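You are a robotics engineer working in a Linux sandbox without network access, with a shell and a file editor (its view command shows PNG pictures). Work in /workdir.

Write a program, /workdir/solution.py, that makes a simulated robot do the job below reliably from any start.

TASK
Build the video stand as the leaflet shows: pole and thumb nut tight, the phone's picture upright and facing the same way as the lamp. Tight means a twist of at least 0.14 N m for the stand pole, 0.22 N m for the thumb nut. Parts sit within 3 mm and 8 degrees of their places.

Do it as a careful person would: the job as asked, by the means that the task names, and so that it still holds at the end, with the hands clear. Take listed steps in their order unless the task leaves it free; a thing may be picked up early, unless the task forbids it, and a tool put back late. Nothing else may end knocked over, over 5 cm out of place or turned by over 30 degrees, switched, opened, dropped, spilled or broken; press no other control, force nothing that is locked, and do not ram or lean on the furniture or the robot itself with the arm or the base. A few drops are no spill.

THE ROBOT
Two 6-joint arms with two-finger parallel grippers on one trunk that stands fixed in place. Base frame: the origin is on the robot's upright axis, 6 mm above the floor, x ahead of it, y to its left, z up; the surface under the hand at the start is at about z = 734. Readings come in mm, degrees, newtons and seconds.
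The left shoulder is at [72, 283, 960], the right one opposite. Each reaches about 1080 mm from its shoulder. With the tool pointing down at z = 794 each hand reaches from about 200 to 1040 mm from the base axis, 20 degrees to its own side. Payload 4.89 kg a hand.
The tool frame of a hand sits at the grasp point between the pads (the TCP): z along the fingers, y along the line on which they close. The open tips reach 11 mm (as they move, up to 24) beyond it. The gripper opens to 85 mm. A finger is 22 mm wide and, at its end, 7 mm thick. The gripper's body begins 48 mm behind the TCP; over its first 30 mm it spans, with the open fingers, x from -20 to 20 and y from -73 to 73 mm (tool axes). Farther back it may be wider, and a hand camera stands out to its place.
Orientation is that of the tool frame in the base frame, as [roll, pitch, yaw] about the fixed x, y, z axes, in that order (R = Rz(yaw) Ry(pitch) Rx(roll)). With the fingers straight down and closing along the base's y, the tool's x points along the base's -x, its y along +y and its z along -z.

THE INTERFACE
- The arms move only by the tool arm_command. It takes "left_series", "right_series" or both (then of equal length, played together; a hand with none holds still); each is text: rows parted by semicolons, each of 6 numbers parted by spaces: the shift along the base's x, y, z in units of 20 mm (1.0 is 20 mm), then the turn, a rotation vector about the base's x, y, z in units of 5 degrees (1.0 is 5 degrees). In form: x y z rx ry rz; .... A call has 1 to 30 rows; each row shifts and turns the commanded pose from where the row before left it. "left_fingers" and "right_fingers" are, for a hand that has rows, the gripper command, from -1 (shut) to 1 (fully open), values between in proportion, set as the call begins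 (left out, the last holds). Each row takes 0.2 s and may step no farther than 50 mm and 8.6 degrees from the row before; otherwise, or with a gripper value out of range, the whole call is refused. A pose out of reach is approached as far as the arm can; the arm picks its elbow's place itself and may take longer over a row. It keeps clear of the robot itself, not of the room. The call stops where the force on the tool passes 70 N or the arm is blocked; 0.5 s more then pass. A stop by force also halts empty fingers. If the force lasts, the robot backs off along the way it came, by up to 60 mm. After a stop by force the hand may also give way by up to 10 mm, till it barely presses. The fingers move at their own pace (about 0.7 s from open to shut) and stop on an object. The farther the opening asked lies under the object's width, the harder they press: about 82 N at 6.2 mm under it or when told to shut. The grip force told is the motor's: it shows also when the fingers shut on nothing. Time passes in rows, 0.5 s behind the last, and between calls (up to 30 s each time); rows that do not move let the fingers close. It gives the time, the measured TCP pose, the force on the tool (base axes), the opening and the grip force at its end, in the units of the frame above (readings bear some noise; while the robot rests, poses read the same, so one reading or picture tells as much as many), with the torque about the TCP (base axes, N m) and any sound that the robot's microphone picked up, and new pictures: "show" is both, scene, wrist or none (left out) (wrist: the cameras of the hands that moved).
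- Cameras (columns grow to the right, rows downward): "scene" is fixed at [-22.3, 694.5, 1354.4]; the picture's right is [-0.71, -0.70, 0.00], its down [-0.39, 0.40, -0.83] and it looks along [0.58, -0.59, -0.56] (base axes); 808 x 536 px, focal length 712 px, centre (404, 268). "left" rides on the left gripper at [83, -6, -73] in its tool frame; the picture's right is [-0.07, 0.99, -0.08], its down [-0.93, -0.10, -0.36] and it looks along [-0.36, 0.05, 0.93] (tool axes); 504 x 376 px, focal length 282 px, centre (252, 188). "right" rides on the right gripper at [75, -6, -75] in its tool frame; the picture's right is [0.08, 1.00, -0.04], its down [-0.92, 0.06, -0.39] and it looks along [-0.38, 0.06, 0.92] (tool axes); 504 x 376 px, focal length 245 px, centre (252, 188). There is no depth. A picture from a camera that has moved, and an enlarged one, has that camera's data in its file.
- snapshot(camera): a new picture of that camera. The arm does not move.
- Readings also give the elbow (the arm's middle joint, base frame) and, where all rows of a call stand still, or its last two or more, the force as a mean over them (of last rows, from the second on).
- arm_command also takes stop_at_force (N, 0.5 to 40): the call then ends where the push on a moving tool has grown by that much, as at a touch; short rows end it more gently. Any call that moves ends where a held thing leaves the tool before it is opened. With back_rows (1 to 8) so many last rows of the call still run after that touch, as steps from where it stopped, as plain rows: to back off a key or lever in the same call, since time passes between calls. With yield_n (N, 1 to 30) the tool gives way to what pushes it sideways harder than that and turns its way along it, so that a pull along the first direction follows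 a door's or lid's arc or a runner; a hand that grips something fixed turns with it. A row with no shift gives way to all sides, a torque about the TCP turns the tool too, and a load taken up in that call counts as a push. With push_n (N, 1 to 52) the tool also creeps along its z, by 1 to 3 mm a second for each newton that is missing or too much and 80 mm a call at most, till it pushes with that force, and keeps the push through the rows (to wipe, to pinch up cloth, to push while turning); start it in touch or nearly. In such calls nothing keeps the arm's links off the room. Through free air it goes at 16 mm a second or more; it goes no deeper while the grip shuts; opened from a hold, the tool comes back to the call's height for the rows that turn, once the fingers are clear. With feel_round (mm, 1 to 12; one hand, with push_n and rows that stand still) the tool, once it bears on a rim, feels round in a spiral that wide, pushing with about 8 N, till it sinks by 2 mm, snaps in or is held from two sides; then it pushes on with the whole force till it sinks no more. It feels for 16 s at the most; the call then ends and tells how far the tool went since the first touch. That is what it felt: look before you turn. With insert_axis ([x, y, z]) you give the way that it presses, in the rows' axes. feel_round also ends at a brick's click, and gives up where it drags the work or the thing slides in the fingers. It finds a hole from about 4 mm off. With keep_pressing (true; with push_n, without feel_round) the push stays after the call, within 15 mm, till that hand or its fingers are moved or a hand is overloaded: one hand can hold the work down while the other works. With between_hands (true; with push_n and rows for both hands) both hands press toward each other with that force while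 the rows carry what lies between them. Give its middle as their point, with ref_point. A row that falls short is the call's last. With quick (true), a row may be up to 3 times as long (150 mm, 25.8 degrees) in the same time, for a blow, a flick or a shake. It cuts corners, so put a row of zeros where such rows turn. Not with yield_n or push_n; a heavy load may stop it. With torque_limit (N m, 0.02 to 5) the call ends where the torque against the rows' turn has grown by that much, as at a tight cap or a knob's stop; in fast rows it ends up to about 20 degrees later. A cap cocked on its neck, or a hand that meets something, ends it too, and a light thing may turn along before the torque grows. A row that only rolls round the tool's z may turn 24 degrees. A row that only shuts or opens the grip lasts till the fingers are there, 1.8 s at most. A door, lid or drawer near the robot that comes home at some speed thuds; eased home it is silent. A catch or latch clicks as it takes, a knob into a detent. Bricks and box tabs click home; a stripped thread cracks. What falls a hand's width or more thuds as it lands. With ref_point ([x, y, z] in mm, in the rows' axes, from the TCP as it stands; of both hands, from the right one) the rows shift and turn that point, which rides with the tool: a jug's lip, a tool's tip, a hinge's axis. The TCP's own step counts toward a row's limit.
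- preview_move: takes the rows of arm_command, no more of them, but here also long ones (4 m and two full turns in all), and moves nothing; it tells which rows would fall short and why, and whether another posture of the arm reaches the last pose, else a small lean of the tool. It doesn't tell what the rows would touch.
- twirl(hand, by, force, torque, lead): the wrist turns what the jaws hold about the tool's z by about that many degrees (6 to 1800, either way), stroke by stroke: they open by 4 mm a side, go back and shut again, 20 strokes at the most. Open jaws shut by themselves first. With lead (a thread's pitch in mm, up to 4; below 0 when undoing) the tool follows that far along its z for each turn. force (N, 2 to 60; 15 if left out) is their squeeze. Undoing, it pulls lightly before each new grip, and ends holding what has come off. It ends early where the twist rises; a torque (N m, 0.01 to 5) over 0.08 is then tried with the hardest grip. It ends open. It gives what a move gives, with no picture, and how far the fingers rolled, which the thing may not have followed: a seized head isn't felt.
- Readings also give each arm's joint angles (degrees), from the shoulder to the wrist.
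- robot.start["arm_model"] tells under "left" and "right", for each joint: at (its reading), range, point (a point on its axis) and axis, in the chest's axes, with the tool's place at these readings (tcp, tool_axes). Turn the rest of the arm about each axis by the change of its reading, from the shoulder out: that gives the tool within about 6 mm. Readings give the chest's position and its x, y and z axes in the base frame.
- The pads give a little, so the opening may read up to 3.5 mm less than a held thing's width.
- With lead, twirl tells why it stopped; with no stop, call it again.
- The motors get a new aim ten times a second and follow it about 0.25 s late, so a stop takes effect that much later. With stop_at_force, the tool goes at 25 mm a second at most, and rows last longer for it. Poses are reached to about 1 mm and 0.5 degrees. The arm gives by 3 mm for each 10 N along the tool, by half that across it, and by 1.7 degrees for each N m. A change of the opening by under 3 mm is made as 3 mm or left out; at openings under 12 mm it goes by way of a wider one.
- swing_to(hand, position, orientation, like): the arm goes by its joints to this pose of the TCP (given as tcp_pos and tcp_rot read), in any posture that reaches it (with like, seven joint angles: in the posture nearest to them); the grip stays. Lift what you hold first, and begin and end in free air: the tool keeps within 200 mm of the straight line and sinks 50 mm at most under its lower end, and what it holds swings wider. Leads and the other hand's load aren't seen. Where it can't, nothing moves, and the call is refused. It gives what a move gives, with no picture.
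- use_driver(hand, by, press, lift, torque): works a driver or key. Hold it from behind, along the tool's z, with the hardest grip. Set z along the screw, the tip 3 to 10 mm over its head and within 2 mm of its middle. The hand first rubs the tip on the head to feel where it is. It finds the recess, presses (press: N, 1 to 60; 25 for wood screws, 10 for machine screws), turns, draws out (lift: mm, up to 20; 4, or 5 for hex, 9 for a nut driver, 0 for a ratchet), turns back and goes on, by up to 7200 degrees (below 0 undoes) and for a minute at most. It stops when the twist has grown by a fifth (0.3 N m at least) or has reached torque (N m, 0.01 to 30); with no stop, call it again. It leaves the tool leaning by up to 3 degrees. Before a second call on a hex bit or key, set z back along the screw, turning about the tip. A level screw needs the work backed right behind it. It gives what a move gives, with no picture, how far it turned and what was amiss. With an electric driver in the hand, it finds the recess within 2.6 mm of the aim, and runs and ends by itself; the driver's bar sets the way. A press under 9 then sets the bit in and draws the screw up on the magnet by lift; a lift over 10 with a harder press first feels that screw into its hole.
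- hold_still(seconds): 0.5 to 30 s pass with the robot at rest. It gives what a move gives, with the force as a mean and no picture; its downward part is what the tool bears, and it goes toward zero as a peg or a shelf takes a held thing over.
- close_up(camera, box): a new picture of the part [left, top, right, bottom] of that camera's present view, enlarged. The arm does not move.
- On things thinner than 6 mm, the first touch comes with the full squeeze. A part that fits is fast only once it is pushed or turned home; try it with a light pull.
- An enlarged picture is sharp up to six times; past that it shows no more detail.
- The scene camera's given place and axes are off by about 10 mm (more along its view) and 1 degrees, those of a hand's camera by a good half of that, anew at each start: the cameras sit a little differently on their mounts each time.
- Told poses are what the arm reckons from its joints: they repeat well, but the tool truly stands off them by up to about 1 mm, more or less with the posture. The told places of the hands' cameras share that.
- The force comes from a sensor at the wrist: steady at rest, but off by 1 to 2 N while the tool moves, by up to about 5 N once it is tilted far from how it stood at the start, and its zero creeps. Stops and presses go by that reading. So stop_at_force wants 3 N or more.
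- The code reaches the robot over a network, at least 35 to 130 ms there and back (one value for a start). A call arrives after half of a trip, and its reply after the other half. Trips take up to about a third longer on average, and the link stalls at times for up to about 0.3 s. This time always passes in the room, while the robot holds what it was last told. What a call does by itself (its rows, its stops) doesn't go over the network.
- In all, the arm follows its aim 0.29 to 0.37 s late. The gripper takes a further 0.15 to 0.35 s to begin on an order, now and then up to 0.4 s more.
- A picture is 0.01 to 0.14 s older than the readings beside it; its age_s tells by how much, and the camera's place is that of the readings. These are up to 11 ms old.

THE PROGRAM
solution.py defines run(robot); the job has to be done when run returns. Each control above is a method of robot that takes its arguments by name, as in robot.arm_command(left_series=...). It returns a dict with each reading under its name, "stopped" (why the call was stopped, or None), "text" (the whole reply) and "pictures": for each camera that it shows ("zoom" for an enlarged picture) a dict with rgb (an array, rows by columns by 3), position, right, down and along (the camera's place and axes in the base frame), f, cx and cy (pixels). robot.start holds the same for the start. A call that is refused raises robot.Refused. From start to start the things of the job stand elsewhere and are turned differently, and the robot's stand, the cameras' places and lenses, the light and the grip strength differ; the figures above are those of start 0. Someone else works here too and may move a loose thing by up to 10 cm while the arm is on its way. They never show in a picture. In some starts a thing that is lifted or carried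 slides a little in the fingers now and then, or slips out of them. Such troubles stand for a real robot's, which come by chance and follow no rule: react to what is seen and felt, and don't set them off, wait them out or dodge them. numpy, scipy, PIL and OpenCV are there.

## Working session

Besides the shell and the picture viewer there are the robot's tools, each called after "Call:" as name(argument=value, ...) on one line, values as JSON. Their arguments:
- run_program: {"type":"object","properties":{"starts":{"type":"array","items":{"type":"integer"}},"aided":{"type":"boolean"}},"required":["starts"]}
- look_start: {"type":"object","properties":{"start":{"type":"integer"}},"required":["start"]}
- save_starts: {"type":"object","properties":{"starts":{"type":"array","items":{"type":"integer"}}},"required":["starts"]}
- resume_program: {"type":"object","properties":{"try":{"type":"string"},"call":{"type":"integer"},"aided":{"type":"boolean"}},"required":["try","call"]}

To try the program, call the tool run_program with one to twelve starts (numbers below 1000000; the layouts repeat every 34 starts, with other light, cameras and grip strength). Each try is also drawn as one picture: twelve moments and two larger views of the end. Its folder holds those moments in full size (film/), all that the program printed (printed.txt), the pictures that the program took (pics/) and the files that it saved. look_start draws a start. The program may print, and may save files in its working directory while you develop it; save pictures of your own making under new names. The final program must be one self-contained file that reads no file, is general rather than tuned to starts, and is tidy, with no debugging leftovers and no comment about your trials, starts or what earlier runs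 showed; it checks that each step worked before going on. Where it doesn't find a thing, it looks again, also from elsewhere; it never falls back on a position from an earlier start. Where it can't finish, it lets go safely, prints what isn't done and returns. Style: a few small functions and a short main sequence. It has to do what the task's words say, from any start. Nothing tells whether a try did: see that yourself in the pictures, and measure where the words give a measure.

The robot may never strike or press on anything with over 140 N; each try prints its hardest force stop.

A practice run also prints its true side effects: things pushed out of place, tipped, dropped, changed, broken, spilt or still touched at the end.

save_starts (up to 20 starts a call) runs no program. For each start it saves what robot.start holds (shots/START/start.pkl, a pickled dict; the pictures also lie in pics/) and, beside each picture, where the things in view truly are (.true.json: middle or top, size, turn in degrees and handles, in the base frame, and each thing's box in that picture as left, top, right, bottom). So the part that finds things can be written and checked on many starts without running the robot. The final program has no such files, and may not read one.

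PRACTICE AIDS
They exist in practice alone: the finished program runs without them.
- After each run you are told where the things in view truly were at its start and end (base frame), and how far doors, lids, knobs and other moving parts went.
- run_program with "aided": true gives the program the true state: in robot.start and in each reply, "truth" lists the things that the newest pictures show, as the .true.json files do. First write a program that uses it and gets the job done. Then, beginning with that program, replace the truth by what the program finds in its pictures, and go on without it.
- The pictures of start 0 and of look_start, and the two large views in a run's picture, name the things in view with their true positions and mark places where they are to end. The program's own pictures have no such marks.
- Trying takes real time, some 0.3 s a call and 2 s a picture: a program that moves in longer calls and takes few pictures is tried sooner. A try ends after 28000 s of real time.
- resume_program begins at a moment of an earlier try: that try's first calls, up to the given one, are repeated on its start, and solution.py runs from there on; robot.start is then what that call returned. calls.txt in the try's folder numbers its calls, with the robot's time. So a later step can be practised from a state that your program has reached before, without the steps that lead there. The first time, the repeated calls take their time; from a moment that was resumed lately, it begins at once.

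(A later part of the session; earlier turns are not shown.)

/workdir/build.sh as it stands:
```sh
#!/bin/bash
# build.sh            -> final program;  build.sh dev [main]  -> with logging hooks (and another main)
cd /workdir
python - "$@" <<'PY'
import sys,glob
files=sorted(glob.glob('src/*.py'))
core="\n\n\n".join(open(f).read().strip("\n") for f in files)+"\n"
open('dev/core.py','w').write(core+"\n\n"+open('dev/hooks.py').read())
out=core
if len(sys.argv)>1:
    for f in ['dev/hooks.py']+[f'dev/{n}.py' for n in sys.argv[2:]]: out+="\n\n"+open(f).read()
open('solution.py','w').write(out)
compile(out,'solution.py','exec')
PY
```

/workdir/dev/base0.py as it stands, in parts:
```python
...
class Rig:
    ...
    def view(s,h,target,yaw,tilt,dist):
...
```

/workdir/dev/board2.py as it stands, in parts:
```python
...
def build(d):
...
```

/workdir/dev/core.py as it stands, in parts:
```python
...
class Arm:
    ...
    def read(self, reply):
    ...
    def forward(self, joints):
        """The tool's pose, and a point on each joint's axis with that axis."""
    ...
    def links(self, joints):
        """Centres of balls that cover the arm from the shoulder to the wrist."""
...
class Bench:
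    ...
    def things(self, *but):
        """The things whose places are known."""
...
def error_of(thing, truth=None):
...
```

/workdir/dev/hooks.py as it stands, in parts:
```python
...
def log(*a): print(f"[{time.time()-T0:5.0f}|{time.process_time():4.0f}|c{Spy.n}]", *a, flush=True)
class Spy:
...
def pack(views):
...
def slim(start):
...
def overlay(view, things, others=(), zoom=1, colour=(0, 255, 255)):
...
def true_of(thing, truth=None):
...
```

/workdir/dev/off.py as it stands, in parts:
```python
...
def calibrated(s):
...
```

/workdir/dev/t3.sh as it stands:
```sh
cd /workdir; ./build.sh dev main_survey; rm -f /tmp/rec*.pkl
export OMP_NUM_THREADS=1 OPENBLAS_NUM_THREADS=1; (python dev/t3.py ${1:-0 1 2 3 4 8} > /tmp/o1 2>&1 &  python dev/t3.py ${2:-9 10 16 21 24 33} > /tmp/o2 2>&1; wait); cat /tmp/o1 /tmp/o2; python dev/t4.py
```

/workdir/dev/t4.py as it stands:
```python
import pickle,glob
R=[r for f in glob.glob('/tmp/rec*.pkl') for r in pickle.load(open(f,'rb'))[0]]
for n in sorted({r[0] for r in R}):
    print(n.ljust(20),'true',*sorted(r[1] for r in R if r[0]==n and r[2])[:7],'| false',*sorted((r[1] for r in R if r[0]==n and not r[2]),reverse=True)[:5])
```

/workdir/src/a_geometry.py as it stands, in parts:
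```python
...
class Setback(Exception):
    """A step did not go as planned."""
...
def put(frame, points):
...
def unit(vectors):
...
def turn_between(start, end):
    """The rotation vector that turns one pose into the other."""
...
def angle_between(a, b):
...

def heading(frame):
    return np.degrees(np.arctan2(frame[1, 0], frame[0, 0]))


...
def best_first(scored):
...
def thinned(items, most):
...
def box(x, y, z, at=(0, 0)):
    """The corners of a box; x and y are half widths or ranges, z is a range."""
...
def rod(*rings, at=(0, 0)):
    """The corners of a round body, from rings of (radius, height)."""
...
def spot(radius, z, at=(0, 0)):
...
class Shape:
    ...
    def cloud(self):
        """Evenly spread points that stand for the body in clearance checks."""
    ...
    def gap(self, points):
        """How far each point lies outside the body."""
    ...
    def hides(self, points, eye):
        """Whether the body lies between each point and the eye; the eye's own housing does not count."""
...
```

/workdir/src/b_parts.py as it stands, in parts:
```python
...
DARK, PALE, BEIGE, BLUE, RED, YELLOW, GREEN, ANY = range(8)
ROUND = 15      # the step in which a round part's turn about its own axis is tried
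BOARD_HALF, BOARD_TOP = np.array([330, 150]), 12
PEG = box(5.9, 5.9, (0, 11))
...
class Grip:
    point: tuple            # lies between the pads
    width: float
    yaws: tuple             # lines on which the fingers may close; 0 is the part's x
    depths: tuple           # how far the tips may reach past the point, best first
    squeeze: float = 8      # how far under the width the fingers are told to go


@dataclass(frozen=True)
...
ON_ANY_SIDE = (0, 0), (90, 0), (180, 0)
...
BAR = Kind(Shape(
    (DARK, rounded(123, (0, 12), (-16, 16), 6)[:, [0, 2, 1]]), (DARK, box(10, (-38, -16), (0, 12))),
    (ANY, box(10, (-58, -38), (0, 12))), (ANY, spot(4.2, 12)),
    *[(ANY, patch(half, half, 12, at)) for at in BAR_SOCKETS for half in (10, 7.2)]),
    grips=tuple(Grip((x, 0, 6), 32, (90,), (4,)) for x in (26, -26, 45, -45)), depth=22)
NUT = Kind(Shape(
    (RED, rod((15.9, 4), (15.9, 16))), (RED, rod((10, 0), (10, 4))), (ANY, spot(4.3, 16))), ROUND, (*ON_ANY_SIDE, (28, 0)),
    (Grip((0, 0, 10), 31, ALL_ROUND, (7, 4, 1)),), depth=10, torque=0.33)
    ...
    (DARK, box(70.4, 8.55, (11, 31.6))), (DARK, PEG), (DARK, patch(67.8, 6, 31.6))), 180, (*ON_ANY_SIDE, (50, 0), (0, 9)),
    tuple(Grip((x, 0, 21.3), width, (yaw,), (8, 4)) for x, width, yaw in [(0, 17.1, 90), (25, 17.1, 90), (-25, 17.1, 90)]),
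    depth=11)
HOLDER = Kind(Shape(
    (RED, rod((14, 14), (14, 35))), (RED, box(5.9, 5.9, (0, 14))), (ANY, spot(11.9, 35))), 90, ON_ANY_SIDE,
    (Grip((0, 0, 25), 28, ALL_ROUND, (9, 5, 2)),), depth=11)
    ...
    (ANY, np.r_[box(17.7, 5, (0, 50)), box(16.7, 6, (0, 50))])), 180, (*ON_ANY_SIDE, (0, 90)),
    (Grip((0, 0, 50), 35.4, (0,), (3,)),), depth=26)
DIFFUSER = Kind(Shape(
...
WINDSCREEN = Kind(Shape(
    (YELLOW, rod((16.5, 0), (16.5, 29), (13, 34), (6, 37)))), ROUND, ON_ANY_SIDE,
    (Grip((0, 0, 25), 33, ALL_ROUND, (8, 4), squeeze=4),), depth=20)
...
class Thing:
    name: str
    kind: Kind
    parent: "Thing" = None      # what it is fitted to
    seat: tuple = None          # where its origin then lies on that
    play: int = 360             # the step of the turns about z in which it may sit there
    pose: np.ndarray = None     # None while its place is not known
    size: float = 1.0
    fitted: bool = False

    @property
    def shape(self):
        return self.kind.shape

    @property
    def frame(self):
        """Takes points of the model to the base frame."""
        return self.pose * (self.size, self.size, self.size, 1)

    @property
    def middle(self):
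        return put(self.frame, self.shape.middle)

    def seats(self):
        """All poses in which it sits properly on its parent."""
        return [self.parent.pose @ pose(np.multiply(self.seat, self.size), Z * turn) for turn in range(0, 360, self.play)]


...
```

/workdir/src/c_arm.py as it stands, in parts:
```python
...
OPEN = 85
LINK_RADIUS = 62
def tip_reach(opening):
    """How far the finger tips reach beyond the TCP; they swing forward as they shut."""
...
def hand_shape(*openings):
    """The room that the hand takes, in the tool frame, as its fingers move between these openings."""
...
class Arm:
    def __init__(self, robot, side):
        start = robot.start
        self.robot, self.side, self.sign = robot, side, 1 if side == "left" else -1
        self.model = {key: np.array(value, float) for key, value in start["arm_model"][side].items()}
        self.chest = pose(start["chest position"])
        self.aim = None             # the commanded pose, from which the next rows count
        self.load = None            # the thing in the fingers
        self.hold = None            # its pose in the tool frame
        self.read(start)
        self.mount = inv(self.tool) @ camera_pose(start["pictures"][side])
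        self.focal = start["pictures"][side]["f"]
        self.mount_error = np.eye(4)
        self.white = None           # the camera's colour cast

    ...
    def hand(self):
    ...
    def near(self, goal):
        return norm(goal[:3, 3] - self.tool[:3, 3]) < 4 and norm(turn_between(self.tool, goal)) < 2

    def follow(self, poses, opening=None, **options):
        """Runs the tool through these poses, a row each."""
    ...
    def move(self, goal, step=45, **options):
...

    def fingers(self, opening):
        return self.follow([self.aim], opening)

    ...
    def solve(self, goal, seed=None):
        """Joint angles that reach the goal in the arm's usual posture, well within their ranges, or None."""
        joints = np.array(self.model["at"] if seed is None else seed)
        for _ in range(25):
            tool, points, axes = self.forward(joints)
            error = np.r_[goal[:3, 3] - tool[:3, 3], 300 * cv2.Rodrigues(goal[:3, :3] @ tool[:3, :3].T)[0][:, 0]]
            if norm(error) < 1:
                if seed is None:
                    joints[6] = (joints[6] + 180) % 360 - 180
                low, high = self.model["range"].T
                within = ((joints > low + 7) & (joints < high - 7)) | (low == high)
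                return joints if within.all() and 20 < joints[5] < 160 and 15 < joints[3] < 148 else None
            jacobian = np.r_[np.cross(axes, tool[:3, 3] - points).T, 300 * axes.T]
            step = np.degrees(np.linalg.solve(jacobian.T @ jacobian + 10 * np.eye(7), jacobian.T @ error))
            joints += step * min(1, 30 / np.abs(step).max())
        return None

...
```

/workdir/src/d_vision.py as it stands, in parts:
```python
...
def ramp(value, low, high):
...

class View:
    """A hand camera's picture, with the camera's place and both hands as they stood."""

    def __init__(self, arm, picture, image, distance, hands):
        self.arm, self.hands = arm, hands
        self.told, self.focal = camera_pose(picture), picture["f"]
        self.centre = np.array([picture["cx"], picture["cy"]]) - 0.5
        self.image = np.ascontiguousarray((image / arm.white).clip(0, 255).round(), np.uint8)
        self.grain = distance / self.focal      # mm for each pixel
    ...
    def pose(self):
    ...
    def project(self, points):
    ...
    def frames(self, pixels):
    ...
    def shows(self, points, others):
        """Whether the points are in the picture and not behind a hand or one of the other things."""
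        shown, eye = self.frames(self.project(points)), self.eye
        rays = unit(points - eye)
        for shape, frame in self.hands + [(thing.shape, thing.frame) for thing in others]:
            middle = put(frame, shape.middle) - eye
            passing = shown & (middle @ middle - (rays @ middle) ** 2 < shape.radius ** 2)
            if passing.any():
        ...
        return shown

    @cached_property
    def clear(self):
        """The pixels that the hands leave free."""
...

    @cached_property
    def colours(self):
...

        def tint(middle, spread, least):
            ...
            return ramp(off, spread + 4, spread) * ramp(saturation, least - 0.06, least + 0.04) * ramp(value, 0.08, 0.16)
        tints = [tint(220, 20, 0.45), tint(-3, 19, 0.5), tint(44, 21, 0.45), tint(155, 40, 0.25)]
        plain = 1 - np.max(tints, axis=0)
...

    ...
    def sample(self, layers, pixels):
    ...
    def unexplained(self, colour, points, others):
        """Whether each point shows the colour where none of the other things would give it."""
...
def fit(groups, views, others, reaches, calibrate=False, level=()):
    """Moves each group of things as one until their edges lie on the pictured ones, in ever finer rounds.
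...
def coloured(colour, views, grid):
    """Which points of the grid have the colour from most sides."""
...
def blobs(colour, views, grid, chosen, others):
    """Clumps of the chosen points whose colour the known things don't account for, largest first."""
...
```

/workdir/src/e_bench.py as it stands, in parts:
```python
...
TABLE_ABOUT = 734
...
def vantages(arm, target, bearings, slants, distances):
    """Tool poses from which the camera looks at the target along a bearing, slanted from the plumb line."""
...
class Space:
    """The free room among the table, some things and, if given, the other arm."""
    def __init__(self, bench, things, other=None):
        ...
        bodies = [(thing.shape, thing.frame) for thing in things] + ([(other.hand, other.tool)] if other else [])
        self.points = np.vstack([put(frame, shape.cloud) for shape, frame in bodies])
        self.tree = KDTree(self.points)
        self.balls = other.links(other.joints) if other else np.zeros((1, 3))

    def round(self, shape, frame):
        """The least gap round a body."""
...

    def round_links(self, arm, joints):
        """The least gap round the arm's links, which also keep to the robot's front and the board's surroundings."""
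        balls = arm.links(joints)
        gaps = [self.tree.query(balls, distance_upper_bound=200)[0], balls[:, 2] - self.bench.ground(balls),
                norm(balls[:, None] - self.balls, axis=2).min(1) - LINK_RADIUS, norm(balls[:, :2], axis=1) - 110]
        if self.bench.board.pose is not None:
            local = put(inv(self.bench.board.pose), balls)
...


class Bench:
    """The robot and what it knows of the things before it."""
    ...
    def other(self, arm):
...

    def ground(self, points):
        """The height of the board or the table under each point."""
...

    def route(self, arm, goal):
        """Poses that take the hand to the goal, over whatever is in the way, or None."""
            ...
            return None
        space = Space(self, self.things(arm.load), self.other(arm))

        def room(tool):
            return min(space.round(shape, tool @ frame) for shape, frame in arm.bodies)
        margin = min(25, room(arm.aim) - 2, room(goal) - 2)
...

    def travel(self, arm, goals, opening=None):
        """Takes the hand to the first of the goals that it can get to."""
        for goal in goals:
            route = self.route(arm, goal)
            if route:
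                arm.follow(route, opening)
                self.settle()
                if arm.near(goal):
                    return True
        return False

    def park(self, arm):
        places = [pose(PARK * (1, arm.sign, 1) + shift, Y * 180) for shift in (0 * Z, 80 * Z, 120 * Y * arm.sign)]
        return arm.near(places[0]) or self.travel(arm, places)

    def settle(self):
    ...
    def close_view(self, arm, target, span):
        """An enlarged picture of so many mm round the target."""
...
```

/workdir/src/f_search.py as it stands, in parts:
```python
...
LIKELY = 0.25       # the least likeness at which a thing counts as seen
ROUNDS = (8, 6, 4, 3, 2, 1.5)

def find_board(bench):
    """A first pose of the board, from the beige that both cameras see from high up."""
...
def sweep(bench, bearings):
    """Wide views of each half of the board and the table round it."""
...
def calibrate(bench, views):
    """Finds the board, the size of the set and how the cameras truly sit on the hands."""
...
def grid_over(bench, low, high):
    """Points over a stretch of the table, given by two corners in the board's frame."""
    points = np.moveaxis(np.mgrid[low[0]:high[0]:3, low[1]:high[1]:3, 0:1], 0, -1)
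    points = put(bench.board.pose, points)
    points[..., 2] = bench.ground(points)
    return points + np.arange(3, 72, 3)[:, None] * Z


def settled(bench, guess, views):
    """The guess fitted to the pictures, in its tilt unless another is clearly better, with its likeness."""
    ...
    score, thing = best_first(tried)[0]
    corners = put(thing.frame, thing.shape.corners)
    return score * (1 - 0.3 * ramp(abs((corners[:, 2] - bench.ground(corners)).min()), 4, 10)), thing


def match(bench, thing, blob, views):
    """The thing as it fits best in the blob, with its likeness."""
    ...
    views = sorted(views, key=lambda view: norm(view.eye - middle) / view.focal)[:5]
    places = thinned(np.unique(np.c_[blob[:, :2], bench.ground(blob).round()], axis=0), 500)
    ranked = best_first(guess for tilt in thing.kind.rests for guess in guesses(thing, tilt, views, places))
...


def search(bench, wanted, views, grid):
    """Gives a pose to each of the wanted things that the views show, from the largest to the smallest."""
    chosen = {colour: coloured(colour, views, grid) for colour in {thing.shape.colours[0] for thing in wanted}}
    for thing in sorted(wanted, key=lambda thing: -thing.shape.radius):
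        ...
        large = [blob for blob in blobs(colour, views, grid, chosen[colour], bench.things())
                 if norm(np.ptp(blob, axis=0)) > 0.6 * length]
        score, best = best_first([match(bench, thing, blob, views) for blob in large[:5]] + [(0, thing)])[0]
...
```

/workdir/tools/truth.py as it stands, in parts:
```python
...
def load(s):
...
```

View /workdir/view/a.png

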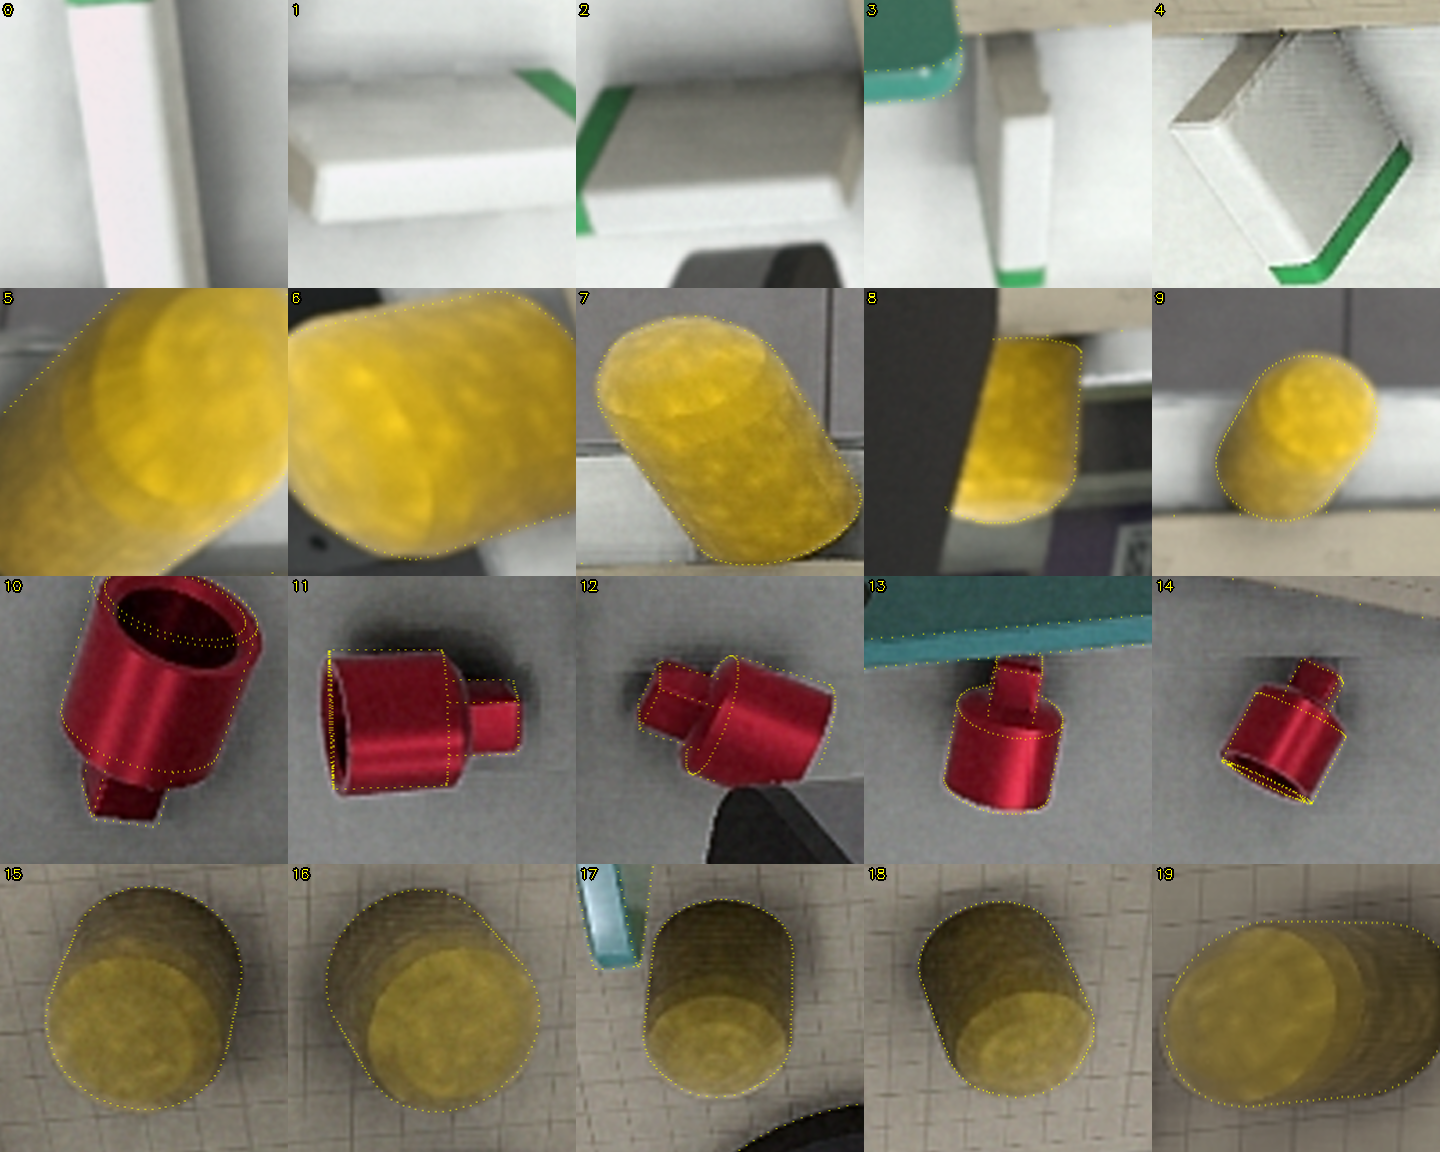

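```bash
cd /workdir && python - <<'EOF'
p='/workdir/src/b_parts.py'; s=open(p).read()
s=s.replace("(RED, rod((14, 14), (14, 35))), (RED, box(5.9, 5.9, (0, 14))), (ANY, spot(11.9, 35))), 90, ON_ANY_SIDE,","(RED, rod((14, 14), (14, 35), (8, 11))), (RED, PEG), (ANY, spot(11.9, 35))), 90, (*ON_ANY_SIDE, (60, 0), (44, 44)),")
s=s.replace("(6, 37)))), ROUND, ON_ANY_SIDE,","(6, 37)))), ROUND, (*ON_ANY_SIDE, (28, 0)),")
open(p,'w').write(s)
p='/workdir/src/d_vision.py'; s=open(p).read()
s=s.replace("tint(44, 21, 0.45)","tint(44, 21, 0.4)")
open(p,'w').write(s)
EOF
./build.sh dev main_survey; cat > dev/t1.py <<'EOF'
from off import *
s=33; b,views,truth=calibrated(s)
for t,p in zip([b.leaflet]+b.parts,pickle.load(open(f'/tmp/rec{s}.pkl','rb'))[1]): t.pose=p
grid=grid_over(b,(-460,-210),(460,280)); ch=coloured(GREEN,views,grid); bat=b.parts[11]
for bl in blobs(GREEN,views,grid,ch,b.things())[:5]:
    print(len(bl),bl.mean(0),np.ptp(bl,axis=0)); r=match(b,bat,bl,views); print(r[0], r[1].pose is not None and error_of(r[1],truth))
p=np.array([[824,-110,759.],[824,-110,770],[824,-110,748]])
for v in views: print(v.sample(GREEN,v.project(p)),v.unexplained(GREEN,p,b.things()))
EOF
python dev/t1.py
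```

```text
25 [ 825.  -109.6  775.1] [ 9.1  9.1 15. ]
0.3516348730383177 [ 0.   0.5  0.6  0.  -0. ]
[0 0 0] [False False False]
[-100 -100 -100] [False False False]
[0 0 0] [False False False]
[0 0 0] [False False False]
[0 0 0] [False False False]
[0 0 0] [False False False]
[-100 -100 -100] [False False False]
[ 24 100 -80] [ True  True False]
[100 100 100] [ True  True  True]
[-100 -100 -100] [False False False]
```

```bash
cd /workdir && python - <<'EOF'
p='/workdir/src/f_search.py'; s=open(p).read()
s=s.replace("> 0.6 * length","> 0.45 * length")
s+='''def survey(bench):
    """Finds the board, the leaflet and the parts, looking again from elsewhere while any is missing."""
    views = find_board(bench) + sweep(bench, (0, 90, 180, -90))
    calibrate(bench, views)
    for bearings in (), (45, -45), (135, -135):
        views += sweep(bench, bearings) if bearings else []
        search(bench, [bench.leaflet], views, grid_over(bench, (-100, 170), (300, 380)))
        search(bench, bench.parts, views, grid_over(bench, *WORK_AREA))
        if all(thing.pose is not None for thing in (bench.leaflet, *bench.parts)):
            break
    fit([[thing] for thing in bench.things(bench.leaflet)], views, bench.things(), (3, 2, 1.5), True, level=bench.parts)


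def close_views(bench, thing, count):
    """Enlarged views of the thing from different sides, by the nearer hand."""
    views, points = [], put(thing.frame, thinned(thing.shape.cloud, 60))
    distance, others = 170 + thing.shape.radius, [(each.shape, each.frame) for each in bench.things(thing)]

    def good(arm, tool):
        eye = (tool @ arm.mount)[:3, 3]
        return in_sight(points, eye, others).mean() > 0.55 and all(
            45 < angle_between(eye - thing.middle, view.eye - thing.middle) for view in views)
    for arm in sorted(bench.arms, key=lambda arm: -arm.sign * thing.middle[1]):
        bearings = np.multiply((-45, 45, 0, -90, 90, -135, 135, 180), arm.sign)
        while len(views) < count and not arm.load and bench.travel(arm, (tool for tool in vantages(
                arm, thing.middle, bearings, (48, 30), (distance, distance + 90)) if good(arm, tool)), OPEN):
            views.append(bench.close_view(arm, thing.middle, 2 * thing.shape.radius + 40))
    return views


def locate(bench, thing):
    """Measures the thing's pose from near by; where it is no longer there, searches for it."""
    for attempt in range(4):
        if thing.pose is not None:
            views = close_views(bench, thing, 2)
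            spins = (0, 22, 45, 68) if thing.kind is HOLDER else (0,)
            score, best = best_first(settled(bench, replace(thing, pose=thing.pose @ pose(turn=Z * spin)), views)
                                     for spin in spins)[0]
            thing.pose = best.pose if score > LIKELY else None
            if thing.pose is not None:
                return
        search(bench, [thing], sweep(bench, np.array([0, 100, -100]) + 30 * attempt), grid_over(bench, *WORK_AREA))
    raise Setback(f"the {thing.name} is nowhere to be seen")


'''
s=s.replace('''    chosen = {colour: coloured''','''    wanted = [thing for thing in wanted if thing.pose is None]
    chosen = {colour: coloured''').replace("Gives a pose to each of the wanted things that the views show,","Gives a pose to each missing one of the wanted things that the views show,")
s=s.replace("ROUNDS = (8","WORK_AREA = (-480, -220), (480, 290)\nROUNDS = (8")
open(p,'w').write(s)

p='/workdir/src/d_vision.py'; s=open(p).read()
a=s.index("        shown, eye = self.frames"); b=s.index("    @cached_property\n    def clear")
s=s[:a]+'''        bodies = self.hands + [(thing.shape, thing.frame) for thing in others]
        return self.frames(self.project(points)) & in_sight(points, self.eye, bodies)

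'''+s[b:]
s=s.replace('''class View:''','''def in_sight(points, eye, bodies):
    """Whether each point is behind none of the bodies, given as (shape, frame)."""
    shown, rays = np.ones(len(points), bool), unit(points - eye)
    for shape, frame in bodies:
        middle = put(frame, shape.middle) - eye
        passing = shown & (middle @ middle - (rays @ middle) ** 2 < shape.radius ** 2)
        if passing.any():
            shown[passing] = ~shape.hides(put(inv(frame), (points - 1.5 * rays)[passing]), put(inv(frame), eye))
    return shown


class View:''')
open(p,'w').write(s)

p='/workdir/src/e_bench.py'; s=open(p).read()
s=s.replace('''        self.points = np.vstack([put(frame, shape.cloud) for shape, frame in bodies])
''','''        points = np.vstack([put(frame, shape.cloud) for shape, frame in bodies])
        self.points = points[bench.height(points) > 1]
''')
a=s.index("    def round(self"); b=s.index("    def round_links")
s=s[:a]+'''    def beside(self, shape, frame):
        """The least gap between a body and anything that stands on the table."""
        near = self.points[self.tree.query_ball_point(put(frame, shape.middle), shape.radius + 30)]
        return min(shape.gap(put(inv(frame), near)).min(initial=99), shape.gap(put(inv(frame), self.balls)).min() - LINK_RADIUS)

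    def under(self, shape, frame):
        return self.bench.height(put(frame, shape.corners)).min()

'''+s[b:]
s=s.replace("balls[:, 2] - self.bench.ground(balls)","self.bench.height(balls)")
s=s.replace("return min(space.round(shape, tool @ frame) for shape, frame in arm.bodies)","return min(gap(shape, tool @ frame) for shape, frame in arm.bodies for gap in (space.beside, space.under))")
a=s.index("    def ground(self"); b=s.index("    def route")
s=s[:a]+'''    def height(self, points):
        """How high each point is over the board or the table."""
        if self.board.pose is None:
            return points[..., 2] - TABLE_ABOUT - BOARD_TOP
        local = put(inv(self.board.frame), points)
        return (local[..., 2] - BOARD_TOP * (np.abs(local[..., :2]) < BOARD_HALF - 0.5).all(-1)) * self.board.size

    def ground(self, points):
        """The places on the board or the table right under the points."""
        return points - self.height(points)[..., None] * Z

'''+s[b:]
s=s.replace('''        for goal in goals:
            route = self.route(arm, goal)
            if route:
                arm.follow(route, opening)
''','''        for goal in goals:
            route = self.route(arm, goal, self.other(arm))
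            if not route and not self.other(arm).busy and self.route(arm, goal) and self.park(self.other(arm)):
                route = self.route(arm, goal, self.other(arm))
            if route:
                arm.follow(route, opening)
''').replace('''"""Takes the hand to the first of the goals that it can get to."""''','''"""Takes the hand to the first of the goals that it can get to; an idle arm makes way for it."""''')
s=s.replace("def route(self, arm, goal):","def route(self, arm, goal, other=None):").replace("Space(self, self.things(arm.load), self.other(arm))","Space(self, self.things(arm.load), other)")
s=s.replace('''        return arm.near(places[0]) or self.travel(arm, places)
''','''        route = next(filter(None, (self.route(arm, place, self.other(arm)) for place in places)), None)
        if route and not arm.near(route[-1]):
            arm.follow(route + route[-1:])
        return bool(route)
''')
open(p,'w').write(s)
p='/workdir/src/f_search.py'; s=open(p).read()
s=s.replace('''    points = put(bench.board.pose, points)
    points[..., 2] = bench.ground(points)
    return points + np''','''    return bench.ground(put(bench.board.pose, points)) + np''')
s=s.replace('''    corners = put(thing.frame, thing.shape.corners)
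    return score * (1 - 0.3 * ramp(abs((corners[:, 2] - bench.ground(corners)).min()), 4, 10)), thing''','''    return score * (1 - 0.3 * ramp(abs(bench.height(put(thing.frame, thing.shape.corners)).min()), 4, 10)), thing''')
s=s.replace("places = thinned(np.unique(np.c_[blob[:, :2], bench.ground(blob).round()], axis=0), 500)","places = thinned(np.unique(bench.ground(blob).round(), axis=0), 500)")
open(p,'w').write(s)

p='/workdir/src/c_arm.py'; s=open(p).read()
s=s.replace('''    @property
    def bodies''','''    @property
    def busy(self):
        return self.load is not None

    @property
    def bodies''')
s=s.replace('''    def fingers(self''','''    def reach(self, goal, step=45):
        """Moves to the goal and takes up what the joints' play leaves of the way."""
        self.move(goal, step)
        for _ in range(3):
            if self.near(goal) and norm(goal[:2, 3] - self.tool[:2, 3]) > 0.3:
                self.move(pose((goal - self.tool)[:3, 3] * (0.8, 0.8, 0)) @ self.aim)

    def fingers(self''')
open(p,'w').write(s)

p='/workdir/src/b_parts.py'; s=open(p).read()
s=s.replace('''fingers are told to go
''','''fingers are told to go
    roll: float = 0         # 90 where the fingers close along the part's z instead of its y
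''')
s=s.replace('''    tuple(Grip((x, 0, 21.3), width, (yaw,), (8, 4)) for x, width, yaw in [(0, 17.1, 90), (25, 17.1, 90), (-25, 17.1, 90)]),
    depth=11)''','''    (*[Grip((x, 0, 21.3), 17.1, (90,), (7, 3)) for x in (0, 20, -20)],
     *[Grip((x, 0, 21.3), 20.6, (90,), (6, 2), roll=90) for x in (30, -30, 45, -45)]), depth=11)''')
s=s.replace("(Grip((0, 0, 50), 35.4, (0,), (3,)),), depth=26)","(Grip((0, 0, 46), 35.4, (0,), (6, 2, -1.5)), Grip((0, 0, 46), 12, (90,), (8, -1.5))), depth=26)")
open(p,'w').write(s)
EOF
cat > src/g_plan.py <<'EOF'
# ---------------------------------------------------------------- choosing a grip

APPROACH = 35       # the straight last stretch to a grip, and the first one away from it


@dataclass
class Plan:
    arm: Arm
    hold: np.ndarray        # the part's pose in the tool frame
    target: np.ndarray      # the pose that the part is to get
    width: float
    squeeze: float
    cost: float

    @property
    def opening(self):
        return wide_enough(self.width)


def wide_enough(width):
    return min(round(width) + 10, OPEN)


def lean(tool):
    return angle_between(tool[:3, 2], -Z)


def holds(part, target, most_lean):
    """The ways to hold the part both as it lies and at the target, as (cost, grip, hold); the plainest first."""
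    found = []
    for rank, grip in enumerate(part.kind.grips):
        for yaw, flip, pitch, depth in product(grip.yaws, (-90, 90), range(0, 360, 15), grip.depths):
            tool = (pose(np.multiply(grip.point, part.size), X * grip.roll) @ pose(turn=Z * (yaw + flip))
                    @ pose(turn=Y * pitch) @ pose(Z * (depth * part.size - tip_reach(grip.width * part.size))))
            taking, leaving = lean(part.pose @ tool), lean(target @ tool)
            if taking < 70 and leaving < most_lean:
                cost = (taking / 30) ** 2 + (leaving / 30) ** 2 + leaving / 30 + 0.5 * rank + 0.7 * grip.depths.index(depth)
                found.append((cost + 4 * abs((part.pose @ tool)[2, 1]), grip, inv(tool)))
    return sorted(found, key=lambda item: item[0])


def strain(space, arm, hand, tool, lift):
    """The cost of working at this pose: it grows as the room shrinks and the arm twists, and is infinite where it can't."""
    stations = [tool, tool @ pose(-Z * APPROACH / 2), tool @ pose(-Z * APPROACH), pose(Z * lift) @ tool]
    room = space.beside(hand, tool) if space.under(hand, tool) > 0.8 else 0
    joints = arm.solve(tool) if room > 1 else None
    if joints is None or space.round_links(arm, joints) < 18:
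        return np.inf
    room = min(room, *(space.beside(hand, station) for station in stations[1:]))
    if room < 1 or any(arm.solve(station, joints) is None for station in stations[2:]):
        return np.inf
    return 12 / min(room, 12) - 1 + (joints[6] / 150) ** 4 + ((joints[5] - 90) / 60) ** 4 + ramp(-arm.sign * tool[1, 3], -100, 300)


def best_plan(bench, part, targets, most_lean=92, things=None):
    """The best way for one hand to take the part to one of the targets, which are all tilted alike, or None."""
    space, best, known = Space(bench, things or bench.things(part)), None, {}

    def cost_at(arm, width, tool):
        key = arm.side, width, tuple((tool * (30, 30, 30, 1)).round().ravel())
        if key not in known:
            known[key] = strain(space, arm, hand_shape(round(width), wide_enough(width)), tool, part.kind.depth + 15)
        return known[key]
    for plain, grip, hold in holds(part, targets[0], most_lean):
        width = grip.width * part.size
        if best and plain > best.cost:
            break
        if hand_shape(round(width) + 4).gap(put(hold, part.shape.cloud * part.size)).min() < 0:
            continue
        for arm in bench.arms:
            taking = plain + cost_at(arm, width, part.pose @ inv(hold))
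            for target in targets if taking < (best.cost if best else np.inf) else ():
                cost = taking + cost_at(arm, width, target @ inv(hold)) + norm(turn_between(part.pose, target)) / 900
                if cost < (best.cost if best else np.inf):
                    best = Plan(arm, hold, target, width, grip.squeeze, cost)
    return best


EOF
cat > dev/t5.py <<'EOF'
from off import *
def loaded(s):
    b,views,truth=calibrated(s)
    for t,p in zip([b.leaflet]+b.parts,pickle.load(open(f'/workdir/dev/rec/rec{s}.pkl','rb'))[1]): t.pose=p
    return b,views,truth
if __name__=='__main__':
  for s in [int(a) for a in sys.argv[1:]]:
    b,views,truth=loaded(s); print(s,end=': ')
    for part in b.parts[1:]:
        if part.pose is None: continue
        t0=time.time(); seats=part.seats()
        if part.kind is BAR: seats=[min(seats,key=lambda s:norm(turn_between(s,b.board.pose)))]
        p=best_plan(b,part,seats,3 if part.kind is NUT else 92)
        print(part.name[-6:],'NONE' if p is None else '%s %.1f %.0f/%.0f'%(p.arm.side[0],p.cost,lean(part.pose@inv(p.hold)),lean(p.target@inv(p.hold))),'%.0fs'%(time.time()-t0),end='; ')
        part.pose=p.target if p else seats[0]
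    print(flush=True)
EOF
mkdir -p dev/rec; cp /tmp/rec*.pkl dev/rec/; ./build.sh dev main_survey
export OMP_NUM_THREADS=1 OPENBLAS_NUM_THREADS=1; (python dev/t5.py 0 1 2 3 4 8 > /tmp/o1 2>&1 &  python dev/t5.py 9 10 16 21 24 33 > /tmp/o2 2>&1; wait); cat /tmp/o1 /tmp/o2
```

```text
0: d pole NONE 1s; ss bar l 1.2 0/0 0s; mb nut NONE 0s;  riser l 2.5 15/15 1s;  riser r 1.0 0/0 0s; cradle l 2.6 0/0 1s; holder l 1.5 0/0 3s; o lamp NONE 0s; ophone r 0.3 0/0 0s; ffuser l 6.3 3/0 0s; attery l 5.0 15/15 1s; screen r 1.4 0/0 1s;  phone r 0.9 0/0 0s; 
1: d pole r 8.5 30/60 1s; ss bar r 1.9 0/0 0s; mb nut l 2.3 0/0 1s;  riser r 1.2 0/0 0s;  riser l 1.4 0/0 0s; cradle l 3.0 0/0 1s; holder r 6.5 41/30 1s; o lamp r 2.0 16/15 0s; ophone r 0.0 0/0 1s; ffuser NONE 0s; attery l 5.5 15/15 1s; screen r 8.8 45/45 4s;  phone r 1.0 0/0 0s; 
2: d pole l 8.5 30/60 1s; ss bar l 2.0 0/0 0s; mb nut l 2.0 0/0 2s;  riser NONE 0s;  riser r 4.9 30/30 1s; cradle l 2.5 0/0 1s; holder r 2.6 15/15 2s; o lamp NONE 0s; ophone r 0.0 0/0 0s; ffuser r 6.4 3/0 0s; attery r 5.2 15/15 0s; screen r 1.9 15/15 1s;  phone r 0.4 0/0 0s; 
3: d pole r 9.4 43/60 1s; ss bar r 0.7 0/0 0s; mb nut r 3.2 0/0 1s;  riser l 0.9 0/0 0s;  riser r 2.5 15/15 0s; cradle l 2.9 0/0 1s; holder r 16.2 60/60 4s; o lamp l 9.8 18/75 0s; ophone r 0.0 0/0 0s; ffuser r 6.1 3/0 0s; attery r 5.4 15/15 1s; screen r 0.8 0/0 1s;  phone r 0.3 0/0 0s; 
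4: d pole l 10.2 33/60 1s; ss bar l 1.5 0/0 0s; mb nut NONE 0s;  riser NONE 0s;  riser l 4.6 30/30 0s; cradle l 3.0 0/0 1s; holder l 1.5 0/0 2s; o lamp l 0.0 0/0 0s; ophone r 0.1 0/0 1s; ffuser l 7.9 3/0 0s; attery l 5.2 15/15 1s; screen r 1.3 0/0 1s;  phone r 4.8 30/30 0s; 
8: d pole r 13.4 21/75 1s; ss bar r 1.5 0/0 0s; mb nut NONE 0s;  riser l 1.0 0/0 0s;  riser l 1.5 0/0 0s; cradle l 2.6 0/0 1s; holder r 1.4 0/0 1s; o lamp l 0.4 0/0 0s; ophone r 0.0 0/0 0s; ffuser r 5.9 3/0 0s; attery r 4.9 15/15 1s; screen r 0.9 0/0 2s;  phone r 0.2 0/0 0s; 
9: d pole l 16.5 21/75 1s; ss bar l 1.6 0/0 0s; mb nut l 2.2 0/0 2s;  riser NONE 1s;  riser l 5.3 30/30 0s; cradle l 3.3 15/15 1s; holder r 1.1 0/0 1s; o lamp l 1.2 21/0 0s; ophone r 0.0 0/0 0s; ffuser r 6.2 0/0 0s; attery l 5.9 15/15 1s; screen r 0.9 0/0 1s;  phone r 0.4 0/0 0s; 
10: d pole l 9.6 30/60 1s; ss bar r 1.7 0/0 0s; mb nut l 2.6 0/0 1s;  riser r 3.3 15/15 1s;  riser r 0.9 0/0 0s; cradle l 3.8 0/0 1s; holder r 3.2 15/15 1s; o lamp l 0.5 0/0 0s; ophone r 7.6 45/45 0s; ffuser r 6.5 3/0 0s; attery r 5.3 15/15 1s; screen r 2.0 15/15 1s;  phone r 0.3 0/0 0s; 
16: d pole l 7.6 45/45 0s; ss bar l 1.4 0/0 0s; mb nut NONE 0s;  riser l 7.6 60/30 0s;  riser r 7.4 15/15 1s; cradle NONE 3s; holder r 2.5 15/15 2s; o lamp l 1.8 25/0 0s; ophone r 0.1 0/0 0s; ffuser l 6.2 4/0 0s; attery l 6.1 15/15 1s; screen r 0.8 0/0 1s;  phone r 1.2 0/0 0s; 
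21: d pole l 10.0 33/60 1s; ss bar l 1.4 0/0 0s; mb nut l 4.0 23/0 1s;  riser l 0.7 0/0 0s;  riser r 0.8 0/0 0s; cradle NONE 1s; holder r 1.5 0/0 2s; o lamp l 0.4 0/0 0s; ophone NONE 4s; ffuser l 6.3 3/0 0s; attery NONE 0s; screen r 0.9 0/0 1s;  phone r 0.8 0/0 0s; 
24: d pole l 7.8 45/45 1s; ss bar r 1.1 0/0 0s; mb nut NONE 0s;  riser r 1.4 0/0 0s;  riser l 1.4 0/0 0s; cradle r 3.2 0/0 1s; holder r 10.4 30/60 1s; o lamp l 0.1 0/0 0s; ophone r 1.4 0/0 1s; ffuser r 6.3 0/0 0s; attery r 5.4 15/15 0s; screen r 0.9 0/0 1s;  phone r 0.3 0/0 0s; 
33: d pole l 7.8 45/45 0s; ss bar l 1.1 0/0 0s; mb nut l 2.0 0/0 1s;  riser l 0.7 0/0 0s;  riser r 1.0 0/0 0s; cradle l 2.3 0/0 1s; holder r 1.8 0/0 1s; o lamp l 0.4 0/0 0s; ophone r 0.2 0/0 1s; ffuser l 6.4 6/0 0s; screen l 2.1 26/0 1s;  phone r 0.6 0/0 0s; 
```

```bash
cd /workdir
cat > dev/t1.py <<'EOF'
from t5 import *
b,views,truth=loaded(16)
arm=b.arms[0]; print(arm.model['range'].tolist())
sp=Space(b,b.things())
for p in [(237,185,760),(315,320,760),(294,114,760),(285,430,760),(230,50,760),(858,147,760)]:
    t=pose(p,Y*180); j=np.array(arm.model['at'])
    for _ in range(40):
        tool, points, axes = arm.forward(j)
        error = np.r_[t[:3, 3] - tool[:3, 3], 300 * cv2.Rodrigues(t[:3, :3] @ tool[:3, :3].T)[0][:, 0]]
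        J = np.r_[np.cross(axes, tool[:3, 3] - points).T, 300 * axes.T]
        st = np.degrees(np.linalg.solve(J.T @ J + 10 * np.eye(7), J.T @ error)); j += st * min(1, 30 / np.abs(st).max())
    print(p,j,arm.solve(t) is not None,sp.round_links(arm,j))
print(arm.links(arm.model['at']).round().tolist())
EOF
python dev/t1.py
```

```text
[[-170.0, 170.0], [-95.0, 112.0], [0.0, 0.0], [2.0, 164.0], [-66.0, 273.0], [-170.0, 170.0], [-175.0, 175.0]]
(237, 185, 760) [ 25.9   8.1   0.  156.8 164.9  90.   25.9] False 99.93333955288819
(315, 320, 760) [ -7.9   6.    0.  160.1 166.1  90.   -7.9] False 122.06119549681927
(294, 114, 760) [ 32.2  16.4   0.  142.5 158.8  90.   32.2] True 82.95318276529659
(285, 430, 760) [-39.   -0.5   0.  168.  167.6  90.  -39. ] False 152.37982020195045
(230, 50, 760) [ 46.1  18.2   0.  139.  157.2  90.   46.1] True 29.82688032446393
(858, 147, 760) [  9.7  61.8   0.   52.2 113.9  90.    9.7] True -49.2238699603092
[[80.0, 283.0, 960.0], [83.0, 284.0, 1002.0], [86.0, 284.0, 1045.0], [89.0, 285.0, 1087.0], [92.0, 285.0, 1129.0], [95.0, 286.0, 1172.0], [98.0, 286.0, 1214.0], [101.0, 286.0, 1257.0], [104.0, 287.0, 1299.0], [107.0, 287.0, 1341.0], [110.0, 288.0, 1384.0], [110.0, 288.0, 1384.0], [104.0, 331.0, 1384.0], [97.0, 374.0, 1384.0], [91.0, 417.0, 1384.0], [91.0, 417.0, 1384.0], [134.0, 424.0, 1376.0], [176.0, 430.0, 1369.0], [218.0, 436.0, 1361.0], [261.0, 442.0, 1354.0], [303.0, 448.0, 1346.0], [346.0, 454.0, 1339.0], [388.0, 460.0, 1331.0], [431.0, 466.0, 1324.0], [473.0, 473.0, 1316.0], [473.0, 473.0, 1316.0], [479.0, 431.0, 1316.0], [485.0, 389.0, 1316.0], [491.0, 347.0, 1316.0], [491.0, 347.0, 1316.0], [524.0, 352.0, 1316.0], [557.0, 356.0, 1316.0], [590.0, 361.0, 1316.0]]/workdir/dev/t1.py:11: RuntimeWarning: divide by zero encountered in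 scalar divide
  st = np.degrees(np.linalg.solve(J.T @ J + 10 * np.eye(7), J.T @ error)); j += st * min(1, 30 / np.abs(st).max())
```

```bash
cd /workdir && python - <<'EOF'
p='/workdir/src/c_arm.py'; s=open(p).read()
s=s.replace("20 < joints[5] < 160 and 15 < joints[3] < 148","20 < joints[5] < 160 and joints[3] > 15")
s=s.replace('''        self.read(start)
''','''        self.barred = []            # poses that it has turned out not to reach
        self.read(start)
''')
s=s.replace('''        joints = np.array(self.model["at"] if seed is None else seed)
''','''        if seed is None and any(alike(goal, barred, 45, 20) for barred in self.barred):
            return None
        joints = np.array(self.model["at"] if seed is None else seed)
''')
s=s.replace("return norm(goal[:3, 3] - self.tool[:3, 3]) < 4 and norm(turn_between(self.tool, goal)) < 2","return alike(self.tool, goal, 4, 2)")
open(p,'w').write(s)
p='/workdir/src/a_geometry.py'; s=open(p).read()
s=s.replace('''def heading(''','''def alike(a, b, distance, angle):
    return norm(a[:3, 3] - b[:3, 3]) < distance and norm(turn_between(a, b)) < angle


def heading(''')
open(p,'w').write(s)
p='/workdir/src/e_bench.py'; s=open(p).read()
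s=s.replace("norm(balls[:, :2], axis=1) - 110]","\n                np.maximum(norm(balls[:, :2], axis=1) - 110, balls[:, 2] - arm.chest[2, 3] - 60)]").replace("LINK_RADIUS, \n","LINK_RADIUS,\n")
s=s.replace('''                if arm.near(goal):
                    return True
''','''                if arm.near(goal):
                    return True
                arm.barred.append(goal)
''')
open(p,'w').write(s)

p='/workdir/src/f_search.py'; s=open(p).read()
a=s.index("def close_views"); b=s.index("def locate")
s=s[:a]+'''def go_and_see(bench, arm, points, eyes, slants, distance):
    """Takes the hand's camera to where it sees most of the points, from another side than those eyes do."""
    middle, other = points.mean(0), bench.other(arm)
    bodies = [(thing.shape, thing.frame) for thing in bench.things()
              if thing.shape.gap(put(inv(thing.frame), points)).max() > 1] + [(other.hand, other.tool)]

    def good(tool):
        eye = (tool @ arm.mount)[:3, 3]
        return (all(45 < angle_between(eye - middle, taken - middle) < 140 for taken in eyes)
                and in_sight(points, eye, bodies).mean() > 0.55)
    bearings = np.multiply((-45, -15, -75, 15, -105, 45, -135, 90, 135, 180), arm.sign)
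    return bench.travel(arm, filter(good, vantages(arm, middle, bearings, slants, (distance, distance + 90))), OPEN)


def close_views(bench, thing):
    """Two enlarged views of the thing from different sides, by the nearer hand if it can."""
    views, points, radius = [], put(thing.frame, thinned(thing.shape.cloud, 60)), thing.shape.radius
    for arm in sorted(bench.arms, key=lambda arm: -arm.sign * thing.middle[1]):
        while len(views) < 2 and not arm.busy and go_and_see(
                bench, arm, points, [view.eye for view in views], (50, 30), 170 + radius):
            views.append(bench.close_view(arm, thing.middle, 2 * radius + 40))
    return views


'''+s[b:]
s=s.replace("close_views(bench, thing, 2)","close_views(bench, thing)")
open(p,'w').write(s)
EOF
cat > src/h_handle.py <<'EOF'
# ---------------------------------------------------------------- handling the parts

HOVER = 12          # how far over its seat's rim a part is measured


def pick_up(bench, part, plan):
    arm, tool = plan.arm, part.pose @ inv(plan.hold)
    if not bench.travel(arm, [tool @ pose(-Z * APPROACH)], plan.opening):
        raise Setback(f"the hand did not get to the {part.name}")
    seen = replace(part)
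    score, = fit([[seen]], [bench.close_view(arm, part.middle, 2 * part.shape.radius + 30)], bench.things(), (3, 2, 1.5), level=[seen])
    if score < 0.7 * LIKELY or not alike(seen.pose, part.pose, 5, 12):
        raise Setback(f"the {part.name} is no longer where it was")
    arm.reach(tool @ pose(-Z * (APPROACH - 6)))
    arm.move(arm.aim @ pose(Z * (APPROACH - 6)), stop_at_force=8)
    if not arm.near(tool):
        raise Setback(f"the fingers met something beside the {part.name}")
    arm.fingers(plan.width - plan.squeeze)
    if not -4.5 < arm.opening - plan.width < 2:
        raise Setback(f"the fingers missed the {part.name}")
    arm.load, arm.hold = part, plan.hold
    way_out = part.pose[:3, 2] if part.pose[2, 2] > 0.98 else Z
    arm.move(pose(way_out * 25) @ arm.aim, step=8)


def hover(bench, arm, target, depth):
    """Brings the held part over the target, and the other hand's camera to its side."""
    part = arm.load
    if not bench.travel(arm, [pose(Z * (depth + HOVER)) @ target @ inv(arm.hold)]):
        raise Setback(f"the hand did not get the {part.name} to its place")
    low = part.shape.cloud[(part.shape.cloud[:, 2] < 11) & (np.abs(part.shape.cloud[:, 0]) < 40)]
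    go_and_see(bench, bench.other(arm), put(part.frame, thinned(low, 60)), [(arm.tool @ arm.mount)[:3, 3]], (68, 55), 270)


def measure(bench, arm, group):
    """Measures the held part, and the group of things under it, with both hands' cameras."""
    part = arm.load
    views = [bench.close_view(each, part.pose[:3, 3] - 6 * Z, 1.2 * part.shape.radius + 65) for each in bench.arms]
    scores = fit([[part], group] if group else [[part]], views, bench.things(), (5, 4, 3, 2, 1.5, 1, 1), level=group)
    arm.hold = inv(arm.tool) @ part.pose
    return scores


def let_go(bench, arm):
    arm.load = None
    arm.fingers(wide_enough(arm.opening))
    arm.move(arm.aim @ pose(-Z * APPROACH), step=10)


def free_places(bench, part):
    """Upright poses for the part at a few roomy places on the board."""
    places = put(bench.board.frame, np.mgrid[-280:281:20, -100:101:20, BOARD_TOP:BOARD_TOP + 1].reshape(3, -1).T)
    taken = KDTree(Space(bench, bench.things(part)).points[:, :2])
    worth = taken.query(places[:, :2])[0].clip(0, 70 + part.shape.radius / 2) - norm(places - (540, part.middle[1] / 2, 0), axis=1) / 6
    chosen = []
    for place in places[np.argsort(-worth)]:
        if len(chosen) < 3 and all(norm(place - other) > 80 for other in chosen):
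            chosen.append(place)
    return [pose(place, Z * turn) for place in chosen for turn in range(0, 360, 30)]


def set_down(bench, arm, target):
    hover(bench, arm, target, 10)
    measure(bench, arm, [])
    arm.move(pose(Z * 5) @ target @ inv(arm.hold))
    arm.move(pose(-Z * 8) @ arm.aim, step=1, stop_at_force=4)
    let_go(bench, arm)


EOF
cat >> dev/hooks.py <<'EOF'
def save_state(bench, tag):
    d = dict(call=Spy.n, start=slim(bench.robot.start), things=[(t.pose, t.size, t.fitted) for t in (bench.board, bench.leaflet, *bench.parts)],
             arms=[dict({k: v for k, v in vars(a).items() if k not in ('robot', 'load')}, load=a.load and bench.parts.index(a.load)) for a in bench.arms])
    pickle.dump(d, open(f'state_{tag}.pkl', 'wb')); log('STATE', tag)
def load_state(robot, path):
    d = pickle.load(open(path, 'rb')); robot.start = d['start']; bench = Bench(robot); Spy.n = d['call']
    for t, v in zip((bench.board, bench.leaflet, *bench.parts), d['things']): t.pose, t.size, t.fitted = v
    for a, v in zip(bench.arms, d['arms']): vars(a).update(v); a.load = None if v['load'] is None else bench.parts[v['load']]
    return bench
def report(bench, *things):
    bench.robot.snapshot(camera='scene')
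    for t in things: log('   err', t.name, error_of(t), 'tilt %.1f' % angle_between(t.pose[:3, 2], Z), (true_of(t) or {}).get('foot_top_z'))
def feel(arm, tag, goal=None):
    r = Spy.last; h = arm.side
    log(tag, 'd', (arm.tool - goal)[:3, 3] if goal is not None else arm.tool[:3, 3], 'F', r[h + '_wrist_force'], 'M', r[h + '_moment'], 'open', r[h + '_opening'], r[h + '_grip_force'])
_fit = fit; SHOT = [0]
def fit(groups, views, others, reaches, *a, **k):
    before = [g[0].pose.copy() for g in groups]; r = _fit(groups, views, others, reaches, *a, **k); who = sys._getframe(1).f_code.co_name
    if who not in ('settled', 'calibrate', 'survey', '<module>') and views and os.environ.get('OFFLINE') is None:
        log('   fit', who, *[f"{g[0].name} {s:.2f} moved {(g[0].pose - b)[:3, 3]} {turn_between(b, g[0].pose)}" for g, s, b in zip(groups, r, before)])
        things = [t for g in groups for t in g]
        cv2.imwrite(f'ov_{Spy.n:04d}_{who}.jpg', np.hstack([overlay(v, things, others, 1.5) for v in views]), [1, 92])
        pickle.dump(dict(views=pack(views), things=[(t.name, t.pose, t.size) for t in things], others=[(t.name, t.pose, t.size) for t in others]), open(f'fit_{Spy.n:04d}_{who}.pkl', 'wb'))
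    return r
EOF
sed -i '1s/^/import os; os.environ["OFFLINE"]="1"\n/' dev/off.py
cat > dev/main_x.py <<'EOF'
def run(robot):
    robot = Spy(robot); bench = Bench(robot); survey(bench); report(bench, *bench.things()); save_state(bench, 'survey')
    foot, pole = bench.parts[:2]
    locate(bench, pole); report(bench, pole)
    plan = best_plan(bench, pole, free_places(bench, pole)); log(plan.arm.side, plan.cost, plan.target[:3, 3])
    pick_up(bench, pole, plan); report(bench, pole); set_down(bench, plan.arm, plan.target); report(bench, pole)
    locate(bench, pole); report(bench, pole)
    plan = best_plan(bench, pole, pole.seats(), 3); arm = plan.arm; log(plan.arm.side, plan.cost)
    pick_up(bench, pole, plan); rel = inv(foot.pose) @ plan.target
    hover(bench, arm, plan.target, 12); measure(bench, arm, [foot]); report(bench, pole, foot)
    goal = foot.pose @ rel @ inv(arm.hold)
    arm.reach(pose(Z * 16) @ goal); feel(arm, 'above', goal); bench.settle(); measure(bench, arm, [foot]); save_state(bench, 'pole_hover')
EOF
./build.sh dev main_x
```

```text
(no output)
```

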